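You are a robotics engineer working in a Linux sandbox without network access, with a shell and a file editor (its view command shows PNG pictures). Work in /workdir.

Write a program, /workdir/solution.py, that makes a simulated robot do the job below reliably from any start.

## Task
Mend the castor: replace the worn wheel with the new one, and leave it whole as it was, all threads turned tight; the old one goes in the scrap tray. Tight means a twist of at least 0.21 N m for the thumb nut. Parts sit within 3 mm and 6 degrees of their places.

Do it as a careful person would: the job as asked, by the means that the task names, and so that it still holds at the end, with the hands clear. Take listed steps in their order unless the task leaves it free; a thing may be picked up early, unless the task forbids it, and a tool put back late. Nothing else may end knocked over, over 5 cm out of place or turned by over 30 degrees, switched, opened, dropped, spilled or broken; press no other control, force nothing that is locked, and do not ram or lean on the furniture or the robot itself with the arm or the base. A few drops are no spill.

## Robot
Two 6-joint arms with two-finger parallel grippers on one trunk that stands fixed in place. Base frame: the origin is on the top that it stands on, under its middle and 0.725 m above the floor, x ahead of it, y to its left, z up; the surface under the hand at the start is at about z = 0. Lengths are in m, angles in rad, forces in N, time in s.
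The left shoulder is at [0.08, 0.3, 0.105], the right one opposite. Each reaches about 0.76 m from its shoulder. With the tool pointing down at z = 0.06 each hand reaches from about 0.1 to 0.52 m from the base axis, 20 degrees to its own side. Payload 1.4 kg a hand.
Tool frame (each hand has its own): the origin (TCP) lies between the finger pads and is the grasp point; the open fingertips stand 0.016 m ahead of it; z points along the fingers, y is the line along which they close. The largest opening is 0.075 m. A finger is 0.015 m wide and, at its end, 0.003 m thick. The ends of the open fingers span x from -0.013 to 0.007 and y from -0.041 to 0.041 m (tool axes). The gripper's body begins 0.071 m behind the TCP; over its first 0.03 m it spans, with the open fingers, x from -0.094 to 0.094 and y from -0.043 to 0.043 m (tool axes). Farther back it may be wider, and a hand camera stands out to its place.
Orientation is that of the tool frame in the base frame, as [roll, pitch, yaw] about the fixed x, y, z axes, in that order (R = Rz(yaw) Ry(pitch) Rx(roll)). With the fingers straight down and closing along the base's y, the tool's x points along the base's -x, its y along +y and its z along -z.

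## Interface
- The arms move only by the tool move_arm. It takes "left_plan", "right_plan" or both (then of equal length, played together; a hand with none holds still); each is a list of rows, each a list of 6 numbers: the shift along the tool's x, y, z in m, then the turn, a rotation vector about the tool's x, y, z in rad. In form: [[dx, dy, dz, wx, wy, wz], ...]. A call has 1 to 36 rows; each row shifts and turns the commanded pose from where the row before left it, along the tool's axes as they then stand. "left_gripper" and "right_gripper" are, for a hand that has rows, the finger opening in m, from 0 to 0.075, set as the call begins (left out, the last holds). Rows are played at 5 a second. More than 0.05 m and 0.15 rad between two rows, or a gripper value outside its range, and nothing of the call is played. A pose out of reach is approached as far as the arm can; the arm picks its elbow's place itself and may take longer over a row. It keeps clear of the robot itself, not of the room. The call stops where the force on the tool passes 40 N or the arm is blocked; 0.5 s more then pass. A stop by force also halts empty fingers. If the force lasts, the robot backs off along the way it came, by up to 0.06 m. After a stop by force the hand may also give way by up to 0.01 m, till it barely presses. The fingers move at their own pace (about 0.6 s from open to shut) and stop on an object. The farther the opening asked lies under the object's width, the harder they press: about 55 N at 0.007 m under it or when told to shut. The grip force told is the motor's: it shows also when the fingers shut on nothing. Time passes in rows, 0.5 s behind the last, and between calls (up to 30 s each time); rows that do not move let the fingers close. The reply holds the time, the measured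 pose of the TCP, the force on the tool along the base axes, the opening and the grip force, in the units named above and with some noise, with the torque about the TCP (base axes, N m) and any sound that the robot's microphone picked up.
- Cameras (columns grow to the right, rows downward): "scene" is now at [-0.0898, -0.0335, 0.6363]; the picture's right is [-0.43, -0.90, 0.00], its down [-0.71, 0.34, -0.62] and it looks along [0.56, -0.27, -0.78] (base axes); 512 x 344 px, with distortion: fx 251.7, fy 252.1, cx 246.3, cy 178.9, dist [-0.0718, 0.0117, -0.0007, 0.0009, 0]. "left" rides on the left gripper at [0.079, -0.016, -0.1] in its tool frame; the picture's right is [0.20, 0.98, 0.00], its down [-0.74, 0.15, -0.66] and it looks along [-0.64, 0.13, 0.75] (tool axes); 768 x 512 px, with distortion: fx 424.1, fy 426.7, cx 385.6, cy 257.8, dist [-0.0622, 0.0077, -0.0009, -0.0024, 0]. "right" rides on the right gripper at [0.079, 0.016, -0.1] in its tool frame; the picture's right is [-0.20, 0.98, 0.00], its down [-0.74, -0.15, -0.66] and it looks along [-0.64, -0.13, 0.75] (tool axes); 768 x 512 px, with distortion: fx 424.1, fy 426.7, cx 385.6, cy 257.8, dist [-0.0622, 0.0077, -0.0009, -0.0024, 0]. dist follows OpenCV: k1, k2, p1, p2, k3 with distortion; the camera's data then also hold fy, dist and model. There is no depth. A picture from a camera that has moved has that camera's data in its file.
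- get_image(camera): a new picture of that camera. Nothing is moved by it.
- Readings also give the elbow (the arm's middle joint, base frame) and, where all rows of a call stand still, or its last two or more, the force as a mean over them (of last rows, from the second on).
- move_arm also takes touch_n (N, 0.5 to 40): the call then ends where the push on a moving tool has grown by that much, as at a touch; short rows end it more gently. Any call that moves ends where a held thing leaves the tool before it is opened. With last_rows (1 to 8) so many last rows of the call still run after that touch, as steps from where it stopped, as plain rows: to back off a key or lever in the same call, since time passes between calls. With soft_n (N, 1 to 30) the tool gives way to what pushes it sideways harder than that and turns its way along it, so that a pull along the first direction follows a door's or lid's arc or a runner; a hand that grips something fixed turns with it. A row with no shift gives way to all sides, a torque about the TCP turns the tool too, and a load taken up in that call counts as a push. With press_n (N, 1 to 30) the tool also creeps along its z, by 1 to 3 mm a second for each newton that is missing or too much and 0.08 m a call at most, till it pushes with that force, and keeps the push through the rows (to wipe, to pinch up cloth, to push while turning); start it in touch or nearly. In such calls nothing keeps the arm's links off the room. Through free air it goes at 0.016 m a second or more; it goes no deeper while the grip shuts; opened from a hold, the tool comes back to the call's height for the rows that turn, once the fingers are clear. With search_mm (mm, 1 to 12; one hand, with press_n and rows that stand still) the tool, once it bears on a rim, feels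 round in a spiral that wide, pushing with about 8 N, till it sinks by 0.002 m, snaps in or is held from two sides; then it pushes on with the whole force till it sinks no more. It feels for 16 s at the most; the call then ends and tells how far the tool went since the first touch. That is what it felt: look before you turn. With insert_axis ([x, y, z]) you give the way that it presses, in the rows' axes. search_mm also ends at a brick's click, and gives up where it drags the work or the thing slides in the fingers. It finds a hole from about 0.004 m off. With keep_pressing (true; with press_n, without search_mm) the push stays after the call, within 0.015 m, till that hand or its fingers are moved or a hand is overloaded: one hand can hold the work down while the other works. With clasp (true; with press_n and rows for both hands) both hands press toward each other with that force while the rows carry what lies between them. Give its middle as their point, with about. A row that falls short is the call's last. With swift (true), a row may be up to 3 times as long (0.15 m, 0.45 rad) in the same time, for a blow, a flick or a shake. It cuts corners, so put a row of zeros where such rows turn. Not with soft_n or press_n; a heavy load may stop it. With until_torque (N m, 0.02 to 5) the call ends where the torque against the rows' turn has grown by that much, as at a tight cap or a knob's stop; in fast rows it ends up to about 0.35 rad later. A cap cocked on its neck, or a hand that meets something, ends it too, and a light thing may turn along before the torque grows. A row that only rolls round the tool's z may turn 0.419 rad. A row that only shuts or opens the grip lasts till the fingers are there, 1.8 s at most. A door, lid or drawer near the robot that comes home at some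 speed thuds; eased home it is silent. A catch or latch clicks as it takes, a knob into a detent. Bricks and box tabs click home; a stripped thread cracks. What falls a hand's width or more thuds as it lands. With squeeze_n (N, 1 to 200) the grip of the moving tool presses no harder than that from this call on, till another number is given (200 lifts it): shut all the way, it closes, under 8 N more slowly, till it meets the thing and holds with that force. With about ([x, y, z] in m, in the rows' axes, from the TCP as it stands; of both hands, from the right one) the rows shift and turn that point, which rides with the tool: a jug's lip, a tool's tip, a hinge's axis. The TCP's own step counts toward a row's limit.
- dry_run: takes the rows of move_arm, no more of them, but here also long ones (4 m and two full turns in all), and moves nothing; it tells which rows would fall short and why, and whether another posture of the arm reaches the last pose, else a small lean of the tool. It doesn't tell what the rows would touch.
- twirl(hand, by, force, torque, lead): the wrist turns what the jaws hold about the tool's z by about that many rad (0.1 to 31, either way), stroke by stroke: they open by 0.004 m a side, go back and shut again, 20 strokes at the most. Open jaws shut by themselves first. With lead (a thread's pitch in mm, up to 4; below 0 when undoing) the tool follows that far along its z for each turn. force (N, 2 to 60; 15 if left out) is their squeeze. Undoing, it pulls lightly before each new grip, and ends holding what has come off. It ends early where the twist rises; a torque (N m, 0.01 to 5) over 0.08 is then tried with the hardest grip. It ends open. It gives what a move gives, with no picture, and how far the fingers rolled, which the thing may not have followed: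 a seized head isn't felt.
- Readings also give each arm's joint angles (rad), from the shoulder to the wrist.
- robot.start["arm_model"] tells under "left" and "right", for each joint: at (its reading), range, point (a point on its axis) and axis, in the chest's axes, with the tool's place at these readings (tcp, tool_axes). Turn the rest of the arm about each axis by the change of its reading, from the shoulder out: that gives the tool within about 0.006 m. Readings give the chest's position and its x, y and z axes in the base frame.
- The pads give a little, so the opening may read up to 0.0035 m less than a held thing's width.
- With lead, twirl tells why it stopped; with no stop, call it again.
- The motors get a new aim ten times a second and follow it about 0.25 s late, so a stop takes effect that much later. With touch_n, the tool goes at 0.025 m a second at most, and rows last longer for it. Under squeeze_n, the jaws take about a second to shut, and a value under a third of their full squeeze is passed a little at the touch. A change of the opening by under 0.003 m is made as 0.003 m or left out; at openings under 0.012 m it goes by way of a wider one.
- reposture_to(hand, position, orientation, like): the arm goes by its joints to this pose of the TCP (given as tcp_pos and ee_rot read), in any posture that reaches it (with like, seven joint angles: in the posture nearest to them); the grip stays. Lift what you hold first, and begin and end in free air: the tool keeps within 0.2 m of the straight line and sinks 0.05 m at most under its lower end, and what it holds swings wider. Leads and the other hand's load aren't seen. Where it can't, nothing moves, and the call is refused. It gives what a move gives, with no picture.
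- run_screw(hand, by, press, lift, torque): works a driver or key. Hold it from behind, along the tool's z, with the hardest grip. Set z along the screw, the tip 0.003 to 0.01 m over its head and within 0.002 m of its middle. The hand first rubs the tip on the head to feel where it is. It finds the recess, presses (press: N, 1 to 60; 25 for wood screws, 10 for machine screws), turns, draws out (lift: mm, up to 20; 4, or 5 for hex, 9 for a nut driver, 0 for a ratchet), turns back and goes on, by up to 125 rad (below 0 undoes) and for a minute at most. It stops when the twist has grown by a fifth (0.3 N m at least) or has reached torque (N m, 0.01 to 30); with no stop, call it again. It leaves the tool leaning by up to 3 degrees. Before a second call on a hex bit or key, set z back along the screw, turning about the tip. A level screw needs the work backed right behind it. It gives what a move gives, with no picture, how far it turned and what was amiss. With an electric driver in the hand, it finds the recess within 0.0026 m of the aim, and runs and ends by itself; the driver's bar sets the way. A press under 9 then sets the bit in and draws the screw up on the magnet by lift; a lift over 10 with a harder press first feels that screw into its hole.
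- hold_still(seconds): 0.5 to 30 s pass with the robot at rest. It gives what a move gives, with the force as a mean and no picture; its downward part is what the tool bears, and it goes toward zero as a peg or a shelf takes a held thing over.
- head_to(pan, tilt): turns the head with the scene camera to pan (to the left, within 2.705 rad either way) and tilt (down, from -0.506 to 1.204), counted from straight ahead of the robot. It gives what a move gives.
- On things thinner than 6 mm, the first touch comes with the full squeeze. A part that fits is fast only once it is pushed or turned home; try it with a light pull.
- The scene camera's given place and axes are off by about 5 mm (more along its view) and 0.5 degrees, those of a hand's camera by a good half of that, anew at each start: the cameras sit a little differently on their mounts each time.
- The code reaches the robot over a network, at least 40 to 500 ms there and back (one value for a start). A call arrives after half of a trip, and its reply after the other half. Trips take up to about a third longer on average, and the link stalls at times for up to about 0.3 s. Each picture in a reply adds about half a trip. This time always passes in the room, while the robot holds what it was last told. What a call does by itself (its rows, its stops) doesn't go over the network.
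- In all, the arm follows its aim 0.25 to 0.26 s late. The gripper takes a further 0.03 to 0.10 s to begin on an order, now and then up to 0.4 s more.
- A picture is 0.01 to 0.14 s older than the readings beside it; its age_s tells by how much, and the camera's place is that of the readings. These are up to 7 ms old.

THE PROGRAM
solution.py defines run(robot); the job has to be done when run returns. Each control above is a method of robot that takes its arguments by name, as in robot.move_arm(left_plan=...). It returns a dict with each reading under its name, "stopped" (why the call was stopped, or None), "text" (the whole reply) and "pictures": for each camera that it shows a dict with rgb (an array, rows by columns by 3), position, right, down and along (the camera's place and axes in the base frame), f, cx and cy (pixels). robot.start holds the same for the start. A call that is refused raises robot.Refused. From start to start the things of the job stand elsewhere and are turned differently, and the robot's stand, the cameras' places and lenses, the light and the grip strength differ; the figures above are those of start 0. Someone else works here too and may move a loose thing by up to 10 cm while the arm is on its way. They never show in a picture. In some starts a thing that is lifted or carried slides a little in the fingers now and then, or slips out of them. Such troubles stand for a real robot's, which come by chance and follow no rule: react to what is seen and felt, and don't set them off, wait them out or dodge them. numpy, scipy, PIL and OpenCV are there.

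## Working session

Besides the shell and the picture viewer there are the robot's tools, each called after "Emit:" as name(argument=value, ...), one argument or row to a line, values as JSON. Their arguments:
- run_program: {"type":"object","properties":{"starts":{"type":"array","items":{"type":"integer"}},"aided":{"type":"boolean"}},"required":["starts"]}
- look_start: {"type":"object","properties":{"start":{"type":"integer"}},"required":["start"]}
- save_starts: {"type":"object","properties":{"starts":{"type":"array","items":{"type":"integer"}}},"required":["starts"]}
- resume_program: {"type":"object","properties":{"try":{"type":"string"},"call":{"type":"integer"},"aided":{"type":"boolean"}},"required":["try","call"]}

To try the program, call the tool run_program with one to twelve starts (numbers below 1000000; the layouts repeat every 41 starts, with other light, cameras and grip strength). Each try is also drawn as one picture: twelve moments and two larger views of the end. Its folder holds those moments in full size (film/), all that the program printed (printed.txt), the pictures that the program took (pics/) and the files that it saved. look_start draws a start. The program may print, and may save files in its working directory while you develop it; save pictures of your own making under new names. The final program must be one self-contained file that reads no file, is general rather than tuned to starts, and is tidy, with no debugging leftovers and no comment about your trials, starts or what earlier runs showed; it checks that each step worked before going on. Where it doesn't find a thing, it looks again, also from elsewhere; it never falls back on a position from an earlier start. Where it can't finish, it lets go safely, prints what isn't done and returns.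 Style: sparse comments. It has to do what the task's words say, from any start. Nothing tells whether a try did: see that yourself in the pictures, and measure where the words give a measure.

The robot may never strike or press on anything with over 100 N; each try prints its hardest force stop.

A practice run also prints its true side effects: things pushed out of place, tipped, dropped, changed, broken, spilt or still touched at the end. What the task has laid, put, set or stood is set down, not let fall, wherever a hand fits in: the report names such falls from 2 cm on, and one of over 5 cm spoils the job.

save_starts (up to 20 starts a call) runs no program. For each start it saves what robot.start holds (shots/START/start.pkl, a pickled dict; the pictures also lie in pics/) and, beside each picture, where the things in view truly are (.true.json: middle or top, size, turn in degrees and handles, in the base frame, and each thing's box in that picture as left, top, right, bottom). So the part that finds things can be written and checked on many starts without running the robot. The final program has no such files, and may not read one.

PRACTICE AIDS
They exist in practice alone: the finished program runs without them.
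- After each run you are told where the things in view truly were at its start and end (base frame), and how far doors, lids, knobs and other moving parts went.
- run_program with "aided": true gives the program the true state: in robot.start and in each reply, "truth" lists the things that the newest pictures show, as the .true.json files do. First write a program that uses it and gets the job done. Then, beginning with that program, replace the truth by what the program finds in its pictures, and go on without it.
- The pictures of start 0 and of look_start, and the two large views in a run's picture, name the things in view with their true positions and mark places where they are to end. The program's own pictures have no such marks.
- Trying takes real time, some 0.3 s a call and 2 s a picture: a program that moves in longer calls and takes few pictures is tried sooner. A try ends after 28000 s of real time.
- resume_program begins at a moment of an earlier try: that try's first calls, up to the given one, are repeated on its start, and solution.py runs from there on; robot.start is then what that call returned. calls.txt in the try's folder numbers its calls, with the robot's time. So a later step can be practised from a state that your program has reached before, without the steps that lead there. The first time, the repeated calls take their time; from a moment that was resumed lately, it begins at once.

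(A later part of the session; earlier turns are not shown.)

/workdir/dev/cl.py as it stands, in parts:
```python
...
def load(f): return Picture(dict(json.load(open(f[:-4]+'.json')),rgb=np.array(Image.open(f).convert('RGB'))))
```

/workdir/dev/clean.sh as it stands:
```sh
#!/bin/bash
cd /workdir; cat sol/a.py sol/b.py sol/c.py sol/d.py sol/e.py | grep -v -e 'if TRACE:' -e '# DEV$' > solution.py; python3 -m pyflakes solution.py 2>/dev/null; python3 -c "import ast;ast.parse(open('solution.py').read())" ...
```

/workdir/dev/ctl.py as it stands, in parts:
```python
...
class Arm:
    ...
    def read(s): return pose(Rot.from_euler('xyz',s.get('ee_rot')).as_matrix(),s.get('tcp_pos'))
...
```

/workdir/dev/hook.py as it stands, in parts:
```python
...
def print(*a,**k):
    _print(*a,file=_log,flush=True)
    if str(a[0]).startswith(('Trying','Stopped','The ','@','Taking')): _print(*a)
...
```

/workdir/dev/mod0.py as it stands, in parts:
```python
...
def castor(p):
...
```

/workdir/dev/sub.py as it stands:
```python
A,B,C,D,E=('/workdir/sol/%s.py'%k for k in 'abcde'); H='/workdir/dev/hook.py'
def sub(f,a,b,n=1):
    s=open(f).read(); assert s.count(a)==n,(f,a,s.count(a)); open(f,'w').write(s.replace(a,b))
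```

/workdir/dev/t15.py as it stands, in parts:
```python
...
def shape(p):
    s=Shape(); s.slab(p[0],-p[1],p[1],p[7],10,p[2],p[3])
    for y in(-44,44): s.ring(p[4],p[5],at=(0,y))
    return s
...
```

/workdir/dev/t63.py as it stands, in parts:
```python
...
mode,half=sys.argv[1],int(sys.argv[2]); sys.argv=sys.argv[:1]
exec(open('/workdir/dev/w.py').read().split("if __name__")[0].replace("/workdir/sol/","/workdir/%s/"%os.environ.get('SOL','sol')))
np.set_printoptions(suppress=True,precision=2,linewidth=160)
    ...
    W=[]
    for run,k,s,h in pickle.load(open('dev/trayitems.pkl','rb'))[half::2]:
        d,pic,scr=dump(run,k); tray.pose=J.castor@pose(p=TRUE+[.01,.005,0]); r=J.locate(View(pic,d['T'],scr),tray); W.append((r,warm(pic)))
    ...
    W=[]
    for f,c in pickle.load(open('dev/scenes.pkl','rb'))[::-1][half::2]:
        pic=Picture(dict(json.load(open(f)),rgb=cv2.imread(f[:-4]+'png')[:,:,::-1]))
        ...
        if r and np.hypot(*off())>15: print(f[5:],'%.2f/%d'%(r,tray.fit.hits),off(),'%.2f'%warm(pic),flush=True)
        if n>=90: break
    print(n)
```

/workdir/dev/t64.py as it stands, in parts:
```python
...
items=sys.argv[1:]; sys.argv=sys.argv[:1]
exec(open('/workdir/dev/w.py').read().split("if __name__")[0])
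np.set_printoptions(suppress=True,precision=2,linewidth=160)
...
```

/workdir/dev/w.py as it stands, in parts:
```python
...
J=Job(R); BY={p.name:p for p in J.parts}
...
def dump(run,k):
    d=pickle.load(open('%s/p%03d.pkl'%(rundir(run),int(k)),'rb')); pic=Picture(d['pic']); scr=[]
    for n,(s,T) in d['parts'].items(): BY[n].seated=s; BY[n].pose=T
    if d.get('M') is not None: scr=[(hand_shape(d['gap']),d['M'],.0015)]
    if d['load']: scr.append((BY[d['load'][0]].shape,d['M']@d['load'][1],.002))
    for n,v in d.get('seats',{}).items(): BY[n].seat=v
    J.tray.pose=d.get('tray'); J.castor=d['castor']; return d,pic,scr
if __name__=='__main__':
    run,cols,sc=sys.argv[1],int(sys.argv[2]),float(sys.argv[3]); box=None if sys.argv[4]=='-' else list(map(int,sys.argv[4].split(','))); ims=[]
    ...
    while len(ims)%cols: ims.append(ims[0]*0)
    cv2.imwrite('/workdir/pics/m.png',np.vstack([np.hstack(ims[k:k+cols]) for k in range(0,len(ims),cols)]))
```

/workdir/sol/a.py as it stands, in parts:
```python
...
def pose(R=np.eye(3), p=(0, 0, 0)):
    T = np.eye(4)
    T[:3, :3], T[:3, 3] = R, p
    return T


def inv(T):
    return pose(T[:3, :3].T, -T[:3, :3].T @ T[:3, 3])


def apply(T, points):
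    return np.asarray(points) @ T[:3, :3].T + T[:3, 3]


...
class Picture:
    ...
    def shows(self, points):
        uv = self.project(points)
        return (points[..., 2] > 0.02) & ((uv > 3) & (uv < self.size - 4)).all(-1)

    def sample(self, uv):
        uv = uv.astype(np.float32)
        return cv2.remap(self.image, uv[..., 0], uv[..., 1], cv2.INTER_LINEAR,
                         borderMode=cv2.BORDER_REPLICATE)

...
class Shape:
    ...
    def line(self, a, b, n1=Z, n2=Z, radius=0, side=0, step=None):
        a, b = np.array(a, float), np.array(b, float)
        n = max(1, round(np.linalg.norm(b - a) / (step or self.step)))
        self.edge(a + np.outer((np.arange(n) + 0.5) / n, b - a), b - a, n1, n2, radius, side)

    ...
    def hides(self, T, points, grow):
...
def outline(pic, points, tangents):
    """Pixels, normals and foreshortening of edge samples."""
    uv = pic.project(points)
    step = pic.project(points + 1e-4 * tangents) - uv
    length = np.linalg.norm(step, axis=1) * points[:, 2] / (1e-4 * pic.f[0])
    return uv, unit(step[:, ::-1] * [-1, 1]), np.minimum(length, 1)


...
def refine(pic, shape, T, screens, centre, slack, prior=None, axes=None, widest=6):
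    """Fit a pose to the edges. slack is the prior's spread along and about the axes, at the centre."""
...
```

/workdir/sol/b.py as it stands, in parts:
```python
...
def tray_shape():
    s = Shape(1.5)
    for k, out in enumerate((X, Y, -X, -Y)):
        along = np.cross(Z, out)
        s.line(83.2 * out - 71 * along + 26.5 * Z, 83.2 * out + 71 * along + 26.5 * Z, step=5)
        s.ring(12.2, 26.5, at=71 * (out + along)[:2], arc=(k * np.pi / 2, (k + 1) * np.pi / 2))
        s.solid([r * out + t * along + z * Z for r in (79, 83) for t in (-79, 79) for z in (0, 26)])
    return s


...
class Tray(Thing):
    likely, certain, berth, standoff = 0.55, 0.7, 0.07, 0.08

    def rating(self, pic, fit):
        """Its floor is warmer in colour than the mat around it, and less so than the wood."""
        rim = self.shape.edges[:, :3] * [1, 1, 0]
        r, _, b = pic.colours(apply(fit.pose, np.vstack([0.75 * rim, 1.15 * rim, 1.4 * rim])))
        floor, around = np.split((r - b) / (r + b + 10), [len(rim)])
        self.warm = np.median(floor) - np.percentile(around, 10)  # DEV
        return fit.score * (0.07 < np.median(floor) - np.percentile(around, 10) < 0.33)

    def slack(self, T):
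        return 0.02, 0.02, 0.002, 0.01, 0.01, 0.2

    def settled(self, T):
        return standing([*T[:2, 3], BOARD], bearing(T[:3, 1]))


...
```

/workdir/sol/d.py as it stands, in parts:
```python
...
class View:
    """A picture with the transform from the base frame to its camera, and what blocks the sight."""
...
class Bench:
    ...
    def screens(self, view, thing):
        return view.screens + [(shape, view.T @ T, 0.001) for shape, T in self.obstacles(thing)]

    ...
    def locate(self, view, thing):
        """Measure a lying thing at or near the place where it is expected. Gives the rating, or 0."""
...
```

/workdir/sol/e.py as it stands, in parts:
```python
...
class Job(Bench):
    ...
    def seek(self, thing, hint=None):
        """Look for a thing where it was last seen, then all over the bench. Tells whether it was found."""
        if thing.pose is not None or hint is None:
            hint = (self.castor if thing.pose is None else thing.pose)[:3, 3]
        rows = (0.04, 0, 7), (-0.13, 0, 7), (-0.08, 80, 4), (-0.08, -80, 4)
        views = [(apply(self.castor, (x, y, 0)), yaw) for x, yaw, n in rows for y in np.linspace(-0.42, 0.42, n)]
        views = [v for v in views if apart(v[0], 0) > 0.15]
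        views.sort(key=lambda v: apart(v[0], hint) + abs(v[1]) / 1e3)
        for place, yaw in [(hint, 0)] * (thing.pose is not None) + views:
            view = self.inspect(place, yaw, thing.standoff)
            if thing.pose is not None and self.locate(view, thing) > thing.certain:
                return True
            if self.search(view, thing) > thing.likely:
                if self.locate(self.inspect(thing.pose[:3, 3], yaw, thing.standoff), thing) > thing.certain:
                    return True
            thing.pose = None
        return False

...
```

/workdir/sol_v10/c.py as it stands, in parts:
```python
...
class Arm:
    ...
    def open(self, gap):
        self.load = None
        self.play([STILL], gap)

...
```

```bash
cd /workdir; cat > dev/t65.py <<'EOF'
import sys
sys.argv=sys.argv[:1]
exec(open('/workdir/dev/w.py').read().split("if __name__")[0])
tray=J.tray; TRUE=np.array([.01,-.335,.0086])
items=pickle.load(open('dev/trayitems.pkl','rb')); print(len(items),items[:3])
rs,zs=np.arange(60,95,.5),np.arange(-4,34,.5); acc={k:[] for k in ('far','side','near')}
for run,k,s,h in items:
    d,pic,scr=dump(run,k); tray.pose=J.castor@pose(p=TRUE); view=View(pic,d['T'],scr)
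    fit=refine(pic,tray.shape,d['T']@tray.pose,J.screens(view,tray),tray.middle,(.004,.004,.002,.01,.01,.02),axes=d['T'][:3,:3],widest=4)
    if fit.score<.8: continue
    T=fit.pose; eye=inv(T)[:3,3]
    for out in (X,Y,-X,-Y):
        along=np.cross(Z,out); ang=np.degrees(np.arctan2(.083-eye@out,eye[2]))
        ts=np.arange(-55,56,10)
        R,Zz,Tt=np.meshgrid(rs,zs,ts,indexing='ij')
        P=apply(T,((R[...,None]*out+Zz[...,None]*Z+Tt[...,None]*along)/1e3).reshape(-1,3))
        ok=pic.shows(P).reshape(R.shape).all((0,1))
        mid=apply(T,(np.outer(ts,along)+75*out+10*Z)/1e3)
        for sc,pl,g in scr: ok&=~sc.hides(pl,mid,.01)
        if ok.sum()<4: continue
        uv,n,_=outline(pic,P,np.tile(T[:3,:3]@along,(len(P),1)))
        f=lambda u:pic.sample(u.reshape(len(rs),-1,2))
        g=np.linalg.norm(f(uv+.5*n)-f(uv-.5*n),axis=-1).reshape(R.shape)[...,ok].mean(-1)
        acc['far' if ang>25 else 'side' if ang>5 else 'near'].append(g*g/(g*g+36))
ims=[]
for k,v in acc.items():
    print(k,len(v))
    if not v: continue
    m=np.mean(v,0); im=cv2.applyColorMap(cv2.resize((m.T[::-1]*255).astype(np.uint8),None,fx=6,fy=6,interpolation=0),cv2.COLORMAP_VIRIDIS)
    for r in range(60,95,5): cv2.putText(im,str(r),(int((r-60)*12),im.shape[0]-4),0,.4,(255,255,255)); im[:, int((r-60)*12)+3][::6]=255
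    for z in range(0,34,5): cv2.putText(im,str(z),(0,int((33.5-z)*12)),0,.4,(255,255,255)); im[int((33.5-z)*12)+3][::6]=255
    ims.append(im)
cv2.imwrite('pics/m.png',np.hstack(ims))
EOF
python3 dev/t65.py
```

```text
173 [('051_132', 7, 0.94, 75), ('051_132', 37, 0.93, 83), ('051_132', 97, 0.95, 84)]
far 167
side 179
near 73
```

View /workdir/pics/m.png

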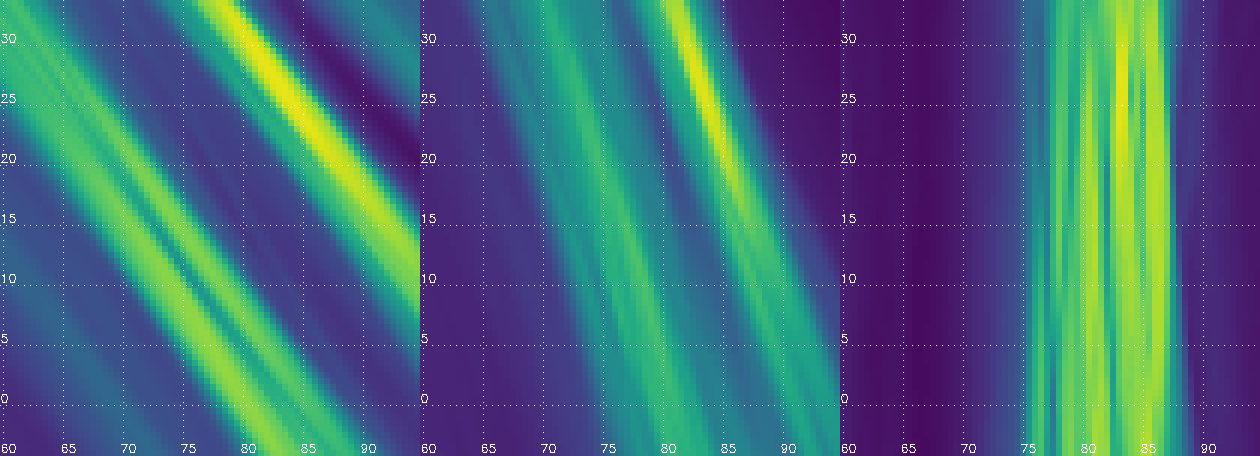

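```bash
cd /workdir; rm -rf sol_t; cp -r sol sol_t; cat > /tmp/e6.py <<'EOF'
import sys; sys.path.insert(0,'/workdir/dev')
from sub import *
sub(B,'''        s.line(83.2 * out - 71 * along + 26.5 * Z, 83.2 * out + 71 * along + 26.5 * Z, step=5)
''','''        for r, z, step in ((83.2, 26.5, 5), (78, 5, 8)):
            s.line(r * out - 71 * along + z * Z, r * out + 71 * along + z * Z, step=step)
''')
EOF
python3 /tmp/e6.py
cat > dev/t66.py <<'EOF'
import sys,os
sys.argv=sys.argv[:1]
exec(open('/workdir/dev/w.py').read().split("if __name__")[0].replace("/workdir/sol/","/workdir/%s/"%os.environ.get('SOL','sol')))
np.set_printoptions(suppress=True,precision=2,linewidth=160)
tray=J.tray; TRUE=np.array([.01,-.335,.0086])
def off(): return (apply(inv(J.castor),tray.pose[:3,3])-TRUE)[:2]*1e3
items=[('069_%d'%s,7) for s in (246,234,137,134,157,151,169,187,133)]+[('069_65',23)]+[i[:2] for i in pickle.load(open('dev/trayitems.pkl','rb'))]
W=[]; bad=0
for run,k in items:
    d,pic,scr=dump(run,k); res=[]
    for o in ([.005,.003,0],[-.03,0,0],[0,.023,0]):
        tray.pose=J.castor@pose(p=TRUE+o); r=J.locate(View(pic,d['T'],scr),tray); res.append((r,*off()))
    res=np.array(res); W.append(res[0,0])
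    wrong=(res[:,0]>tray.certain)&(np.hypot(res[:,1],res[:,2])>10); bad+=wrong.sum()
    if wrong.any() or res[0,0]<.72 or run[:3]=='069': print(run,k,res.ravel(),'WRONG'*int(wrong.any()),flush=True)
print(bad,np.percentile(W,[0,2,10,50,90,98,100]))
EOF
(SOL=sol_t timeout 560 python3 dev/t66.py > /tmp/o1.txt 2>&1 &); timeout 560 python3 dev/t66.py > /tmp/o2.txt 2>&1; sleep 3; echo OLD; head -10 /tmp/o1.txt; grep -c WRONG /tmp/o1.txt; tail -1 /tmp/o1.txt; echo NEW; cat /tmp/o2.txt
```

```text
OLD
069_246 7 [ 0.89 -0.57 -0.43  0.88 -3.64  0.93  0.87 -3.64  0.93] 
069_234 7 [ 0.9   1.42 -0.69  0.9   1.31 -3.01  0.88 -1.08 -1.42] 
069_137 7 [0.91 0.62 0.3  0.91 0.62 0.3  0.91 0.63 0.3 ] 
069_134 7 [ 0.88 -3.71 -0.89  0.88 -3.72 -0.89  0.88 -3.72 -0.88] 
069_157 7 [ 0.88 -5.6   1.53  0.87 -5.54  1.5   0.87 -5.52  1.5 ] 
069_151 7 [ 0.9  -0.78 -2.9   0.9  -0.78 -2.9   0.9  -0.78 -2.9 ] 
069_169 7 [ 0.89 -3.86 -0.95  0.89 -3.85 -0.95  0.89 -3.85 -0.96] 
069_187 7 [  0.76 -25.74   1.35   0.76 -25.75   1.36   0.77 -25.75   1.35] WRONG
069_133 7 [ 0.83 -0.15  0.74  0.87 -4.38  0.08  0.87 -4.37  0.08] 
069_65 23 [ 0.83 -2.53  1.06  0.87  0.83 -1.44  0.88 -2.2   0.9 ] 
20
24 [0.76 0.8  0.84 0.9  0.94 0.96 0.98]
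NEW
069_246 7 [ 0.8  -1.15  0.74  0.8  -4.79  3.74  0.8  -4.79  3.74] 
069_234 7 [ 0.83  4.4  -2.33  0.81  1.28 -2.89  0.83  3.   -2.43] 
069_137 7 [ 0.81  0.55  0.26  0.77 -2.84 -0.75  0.77 -2.86 -0.75] 
069_134 7 [ 0.77 -3.83 -0.86  0.77 -3.83 -0.86  0.77 -3.83 -0.86] 
069_157 7 [ 0.8  -5.73  1.61  0.79 -5.74  1.63  0.78 -5.58  1.62] 
069_151 7 [ 0.79 -3.58 -2.06  0.79 -3.57 -2.07  0.8  -3.58 -2.06] 
069_169 7 [ 0.81 -3.91 -0.9   0.81 -3.91 -0.89  0.81 -3.92 -0.89] 
069_187 7 [ 0.81 -1.22  1.72  0.81 -1.23  1.72  0.81 -1.23  1.72] 
069_133 7 [ 0.8  -4.22  0.21  0.8  -4.31  0.16  0.8  -4.31  0.16] 
069_65 23 [ 0.85 -2.54  1.22  0.85 -2.55  1.23  0.85 -2.55  1.23] 
051_134 7 [ 0.65 -0.46  0.6   0.66 -3.5  -0.79  0.66 -3.49 -0.79] 
051_134 37 [  0.62  -1.9   -4.37   0.58 -27.21  -3.34   0.68  -1.75  -2.  ] 
051_143 8 [ 0.67  2.51  0.26  0.72 -2.99 -0.06  0.72 -3.02 -0.02] 
051_143 95 [ 0.69 -6.26 -0.07  0.69 -6.26 -0.08  0.8  -4.21 -0.37] 
053_152 7 [ 0.66  2.12 -3.4   0.66  2.11 -3.4   0.66  2.13 -3.4 ] 
053_152 37 [ 0.69 -1.78 -2.34  0.69 -1.42 -3.57  0.69 -1.79 -2.34] 
058_157 7 [ 0.71 -1.13  0.78  0.73 -3.79  2.34  0.73 -3.34  0.54] 
058_157 101 [ 0.72 -1.15 -0.66  0.71 -0.38 -0.47  0.74 -1.19 -0.63] 
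058_159 7 [ 0.72 -0.74  1.48  0.79 -2.6   0.97  0.79 -2.6   0.98] 
058_160 7 [ 0.67  1.63 -0.95  0.71 -3.82 -0.21  0.71 -3.79 -0.21] 
058_161 94 [ 0.7  -0.86  1.93  0.71 -0.1  -0.22  0.76 -1.05 -0.35] 
058_162 7 [ 0.72 -2.67  2.45  0.72 -2.74  2.42  0.71 -2.23  0.46] 
058_162 37 [ 0.71 -4.09  3.07  0.71 -4.63  2.58  0.71 -4.08  3.06] 
058_178 7 [ 0.71  1.63 -0.54  0.74 -3.39  0.03  0.72 -3.8  -0.05] 
059_184 9 [ 0.72 -0.23  1.01  0.71 -0.25  0.99  0.72 -0.25  1.01] 
059_184 39 [ 0.66 -0.66  1.12  0.68 -0.94  1.81  0.63 -3.2   1.91] 
059_187 7 [0.7  0.18 1.66 0.7  0.18 1.67 0.7  0.15 1.66] 
059_187 37 [ 0.71 -0.13  1.53  0.71 -0.13  1.52  0.71 -3.21  0.92] 
059_193 7 [ 0.63 -2.74 -2.75  0.63 -2.75 -2.75  0.63 -2.75 -2.76] 
059_193 37 [ 0.64  0.36  0.66  0.66 -2.49 -0.06  0.66 -2.49 -0.07] 
060_194 7 [ 0.71  1.92  1.81  0.75 -1.86  1.1   0.75 -1.84  1.11] 
060_198 9 [ 0.69 -0.23  1.67  0.73 -3.09  2.95  0.69 -0.21  1.66] 
060_198 39 [ 0.68 -1.09  0.56  0.73 -1.16 -0.6   0.73 -1.16 -0.6 ] 
060_198 96 [ 0.71 -0.16  0.59  0.72 -0.12  0.57  0.72 -0.12  0.56] 
060_201 7 [ 0.71 -2.75 -2.19  0.71 -2.8  -2.19  0.71 -2.79 -2.18] 
060_201 41 [ 0.65 -2.95 -0.63  0.66 -3.16 -0.66  0.66 -3.   -0.67] 
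060_201 52 [ 0.69 -1.14 -1.82  0.68 -1.25 -1.74  0.69 -1.16 -1.81] 
060_201 125 [ 0.67  0.97  0.32  0.7  -0.95  1.82  0.67  0.95  0.33] 
060_208 7 [ 0.72 -0.46  0.47  0.72 -0.46  0.47  0.71 -0.58  0.46] 
060_208 122 [0.71 0.4  0.51 0.71 0.38 0.52 0.71 0.39 0.52] 
060_224 7 [ 0.7   1.13  0.49  0.7   1.13  0.49  0.69 -1.72  1.47] 
065_164 7 [ 0.71 -1.22  1.32  0.7  -5.22  3.76  0.69 -5.21  3.79] 
065_164 37 [ 0.71 -3.31  0.67  0.71 -3.31  0.66  0.71 -3.31  0.66] 
0 [0.62 0.65 0.71 0.78 0.83 0.86 0.88]
```

```bash
cd /workdir; python3 - <<'EOF'
import sys; sys.path.insert(0,'/workdir/dev')
from sub import *
sub(B,"likely, certain, berth, standoff = 0.55, 0.7, 0.07, 0.08","likely, certain, berth, standoff = 0.5, 0.6, 0.07, 0.08")
EOF
sed -i 's/if n>=90: break/if n>=60: break/' dev/t63.py
(timeout 560 python3 dev/t63.py false 1 > /tmp/o1.txt 2>&1 &); timeout 560 python3 dev/t63.py false 0 > /tmp/o2.txt 2>&1; sleep 10; cat /tmp/o1.txt /tmp/o2.txt; head -14 runs/069_start65/log.txt
```

```text
060_start201/p052.pkl 0.62/56 [ -1.75 -23.47] 0.20
060_start206/p005.pkl 0.63/48 [12.57 15.38] 0.22
60
065_start169/p141.pkl 0.52/53 [20.11 78.43] 0.18
058_start165/p005.pkl 0.62/50 [13.62 14.13] 0.28
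065_start169/p005.pkl 0.63/52 [13.01 14.49] 0.26
060_start201/p123.pkl 0.69/72 [-15.2   -3.72] 0.24
060_start222/p141.pkl 0.74/47 [23.31 -4.31] 0.18
059_start193/p001.pkl 0.47/73 [-11.93  22.04] 0.21
059_start187/p000.pkl 0.69/65 [-20.74  -1.95] 0.15
060_start198/p002.pkl 0.65/48 [15.59 25.15] 0.18
065_start169/p188.pkl 0.63/78 [15.53 -0.49] 0.22
60
  search   new wheel 0.73/418 at [-37.7 146.2   9.6] ax [0.01 0.   1.  ] hd 90.0
  search   scrap tray 0.50/77 at [-301.7  498.2    8.6] ax [0. 0. 1.] hd 89.7
L0 l t35 sc 0.80/708 inn [-12.4  -5.5   0. ] 2.5 tcp [-52.1  35.2 207.8]
L1 l t39 sc 0.76/652 inn [ 1.9  0.7 -0.8] 0.3 tcp [-30.4  29.  193. ]
L2 l t44 sc 0.79/714 inn [-0.5 -1.8  1. ] 0.3 tcp [-32.   28.  195.6]
L3 l t47 sc 0.80/352 inn [-1.1 -0.4  0.5] 0.4 tcp [-63.4 181.7 178.6]
  loc   new wheel 0.88/500 at [-35.9 147.2   8.4] ax [0. 0. 1.] hd 90.0
L4 r t55 sc 0.78/774 inn [-6.1  2.   0.5] 0.8 tcp [-56.6 -62.5 217.9]
L5 r t59 sc 0.77/729 inn [0.1 0.3 0.2] 0.3 tcp [-36.  -53.6 199.9]
L6 r t63 sc 0.81/677 inn [ 0.9 -0.8 -0.4] 0.3 tcp [-35.7 -55.6 197.8]
L7 l t72 sc 0.00/0 inn [0. 0. 0.] 0.0 tcp [-331.   536.4  178.4]
  loc   scrap tray NOT FOUND
  search   scrap tray NOT FOUND
L8 l t78 sc 0.98/58 inn [-0.1 -0.8 -0.2] 0.1 tcp [-78.1 423.3 181.6]
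```

```bash
cd /workdir; python3 - <<'EOF'
import sys; sys.path.insert(0,'/workdir/dev')
from sub import *
sub(E,'''        """Look for a thing where it was last seen, then all over the bench. Tells whether it was found."""
        if thing.pose is not None or hint is None:
            hint = (self.castor if thing.pose is None else thing.pose)[:3, 3]
''','''        """Look for a thing where it was last seen, then all over the bench. Tells whether it was found."""
        last = [] if thing.pose is None else [(thing.pose[:3, 3], 0)]
        if hint is None:
            hint = (self.castor if thing.pose is None else thing.pose)[:3, 3]
''')
sub(E,"for place, yaw in [(hint, 0)] * (thing.pose is not None) + views:","for place, yaw in last + views:")
EOF
sed -i 's/\[::-1\]\[half::2\]:/[::-1][half::2][:36]:/' dev/t63.py
(timeout 560 python3 dev/t63.py scene 1 > /tmp/o1.txt 2>&1 &); timeout 560 python3 dev/t63.py scene 0 > /tmp/o2.txt 2>&1; sleep 20; cat /tmp/o1.txt /tmp/o2.txt
```

```text
059_start187 0.46/88 [-190.9    73.29] 0.25
36 [[0.46 0.49 0.62 0.75 0.83 0.86 0.9 ]
 [0.13 0.15 0.18 0.23 0.26 0.28 0.28]]
36 [[0.6  0.61 0.68 0.75 0.84 0.87 0.89]
 [0.09 0.11 0.17 0.23 0.26 0.28 0.28]]
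```

```bash
cd /workdir; dev/clean.sh; python3 dev/unused.py; awk 'length>115' solution.py | head; grep -n "DEV\|TRACE\|truth\|open(" solution.py | grep -v "arm.open\|def open" | head; python3 -c "import ast;ast.parse(open('solution.py').read())"; wc -l solution.py; cp solution.py solution_070.py; rm -rf sol_v11; cp -r sol sol_v11; diff solution.py solution_066.py
```

```text
1882 solution.py
unused ['run']
slack unused local {'T'}
rating unused local {'pic'}
askew unused local {'T'}
slack unused local {'T'}
rating unused local {'pic'}
rating unused local {'pic'}
depth unused local {'T'}
slack unused local {'T'}
fitted unknown {'thing', 'view'}
1882 solution.py
144,148d143
<     def colours(self, points):
<         """Red, green and blue at these points; the border's where they are out of view."""
<         u, v = np.clip(self.project(points), 0, self.size - 1).astype(int).T
<         return self.rgb[v, u].T.astype(float)
< 
459,460c454
<         for r, z, step in ((83.2, 26.5, 5), (78, 5, 8)):
<             s.line(r * out - 71 * along + z * Z, r * out + 71 * along + z * Z, step=step)
---
>         s.line(83.2 * out - 71 * along + 26.5 * Z, 83.2 * out + 71 * along + 26.5 * Z, step=5)
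503,506c497,498
<     A fit's rating must pass likely to be followed, and certain to be believed after a search.
<     Where a berth is given, the thing's middle lies at least that far outside the fork.
<     A hand that stands short of its middle by the standoff sees all of it."""
<     likely, certain, sides, berth, standoff = 0.45, 0.55, 1, None, 0.03
---
>     A fit's rating must pass likely to be followed, and certain to be believed after a search."""
>     likely, certain, sides = 0.45, 0.55, 1
543,551d534
<     likely, certain, berth, standoff = 0.5, 0.6, 0.07, 0.08
< 
<     def rating(self, pic, fit):
<         """Its floor is warmer in colour than the mat around it, and less so than the wood."""
<         rim = self.shape.edges[:, :3] * [1, 1, 0]
<         r, _, b = pic.colours(apply(fit.pose, np.vstack([0.75 * rim, 1.15 * rim, 1.4 * rim])))
<         floor, around = np.split((r - b) / (r + b + 10), [len(rim)])
<         return fit.score * (0.07 < np.median(floor) - np.percentile(around, 10) < 0.33)
< 
588c571
<     likely, certain, sides, berth, steepest = 0.35, 0.62, 3, 0, 180
---
>     likely, certain, sides, steepest = 0.35, 0.62, 3, 180
615c598,600
<         r, g, b = pic.colours(apply(fit.pose, 0.7 * self.shape.edges[:, :3] + 0.3 * self.middle))
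---
>         inside = pic.project(apply(fit.pose, 0.7 * self.shape.edges[:, :3] + 0.3 * self.middle))
>         u, v = np.clip(inside, 0, pic.size - 1).astype(int).T
>         r, g, b = pic.rgb[v, u].T
1036c1021
<         if thing.berth is not None:
---
>         if isinstance(thing, SmallPart):
1048c1033
<                 and (thing.berth is None or not self.fork.holds(self.castor, [point], thing.berth)))
---
>                 and not (small and self.fork.holds(self.castor, [point], 0)))
1230c1215
<     def inspect(self, point, yaw, standoff):
---
>     def inspect(self, point, yaw=0):
1235c1220
<         target = arm.pivots[0] * [1, 1, 0] + unit(out) * np.clip(np.linalg.norm(out) - standoff, 0.16, 0.45)
---
>         target = arm.pivots[0] * [1, 1, 0] + unit(out) * np.clip(np.linalg.norm(out) - 0.03, 0.16, 0.45)
1241,1242c1226
<         last = [] if thing.pose is None else [(thing.pose[:3, 3], 0)]
<         if hint is None:
---
>         if thing.pose is not None or hint is None:
1248,1249c1232,1233
<         for place, yaw in last + views:
<             view = self.inspect(place, yaw, thing.standoff)
---
>         for place, yaw in [(hint, 0)] * (thing.pose is not None) + views:
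>             view = self.inspect(place, yaw)
1253c1237
<                 if self.locate(self.inspect(thing.pose[:3, 3], yaw, thing.standoff), thing) > thing.certain:
---
>                 if self.locate(self.inspect(thing.pose[:3, 3], yaw), thing) > thing.certain:
```

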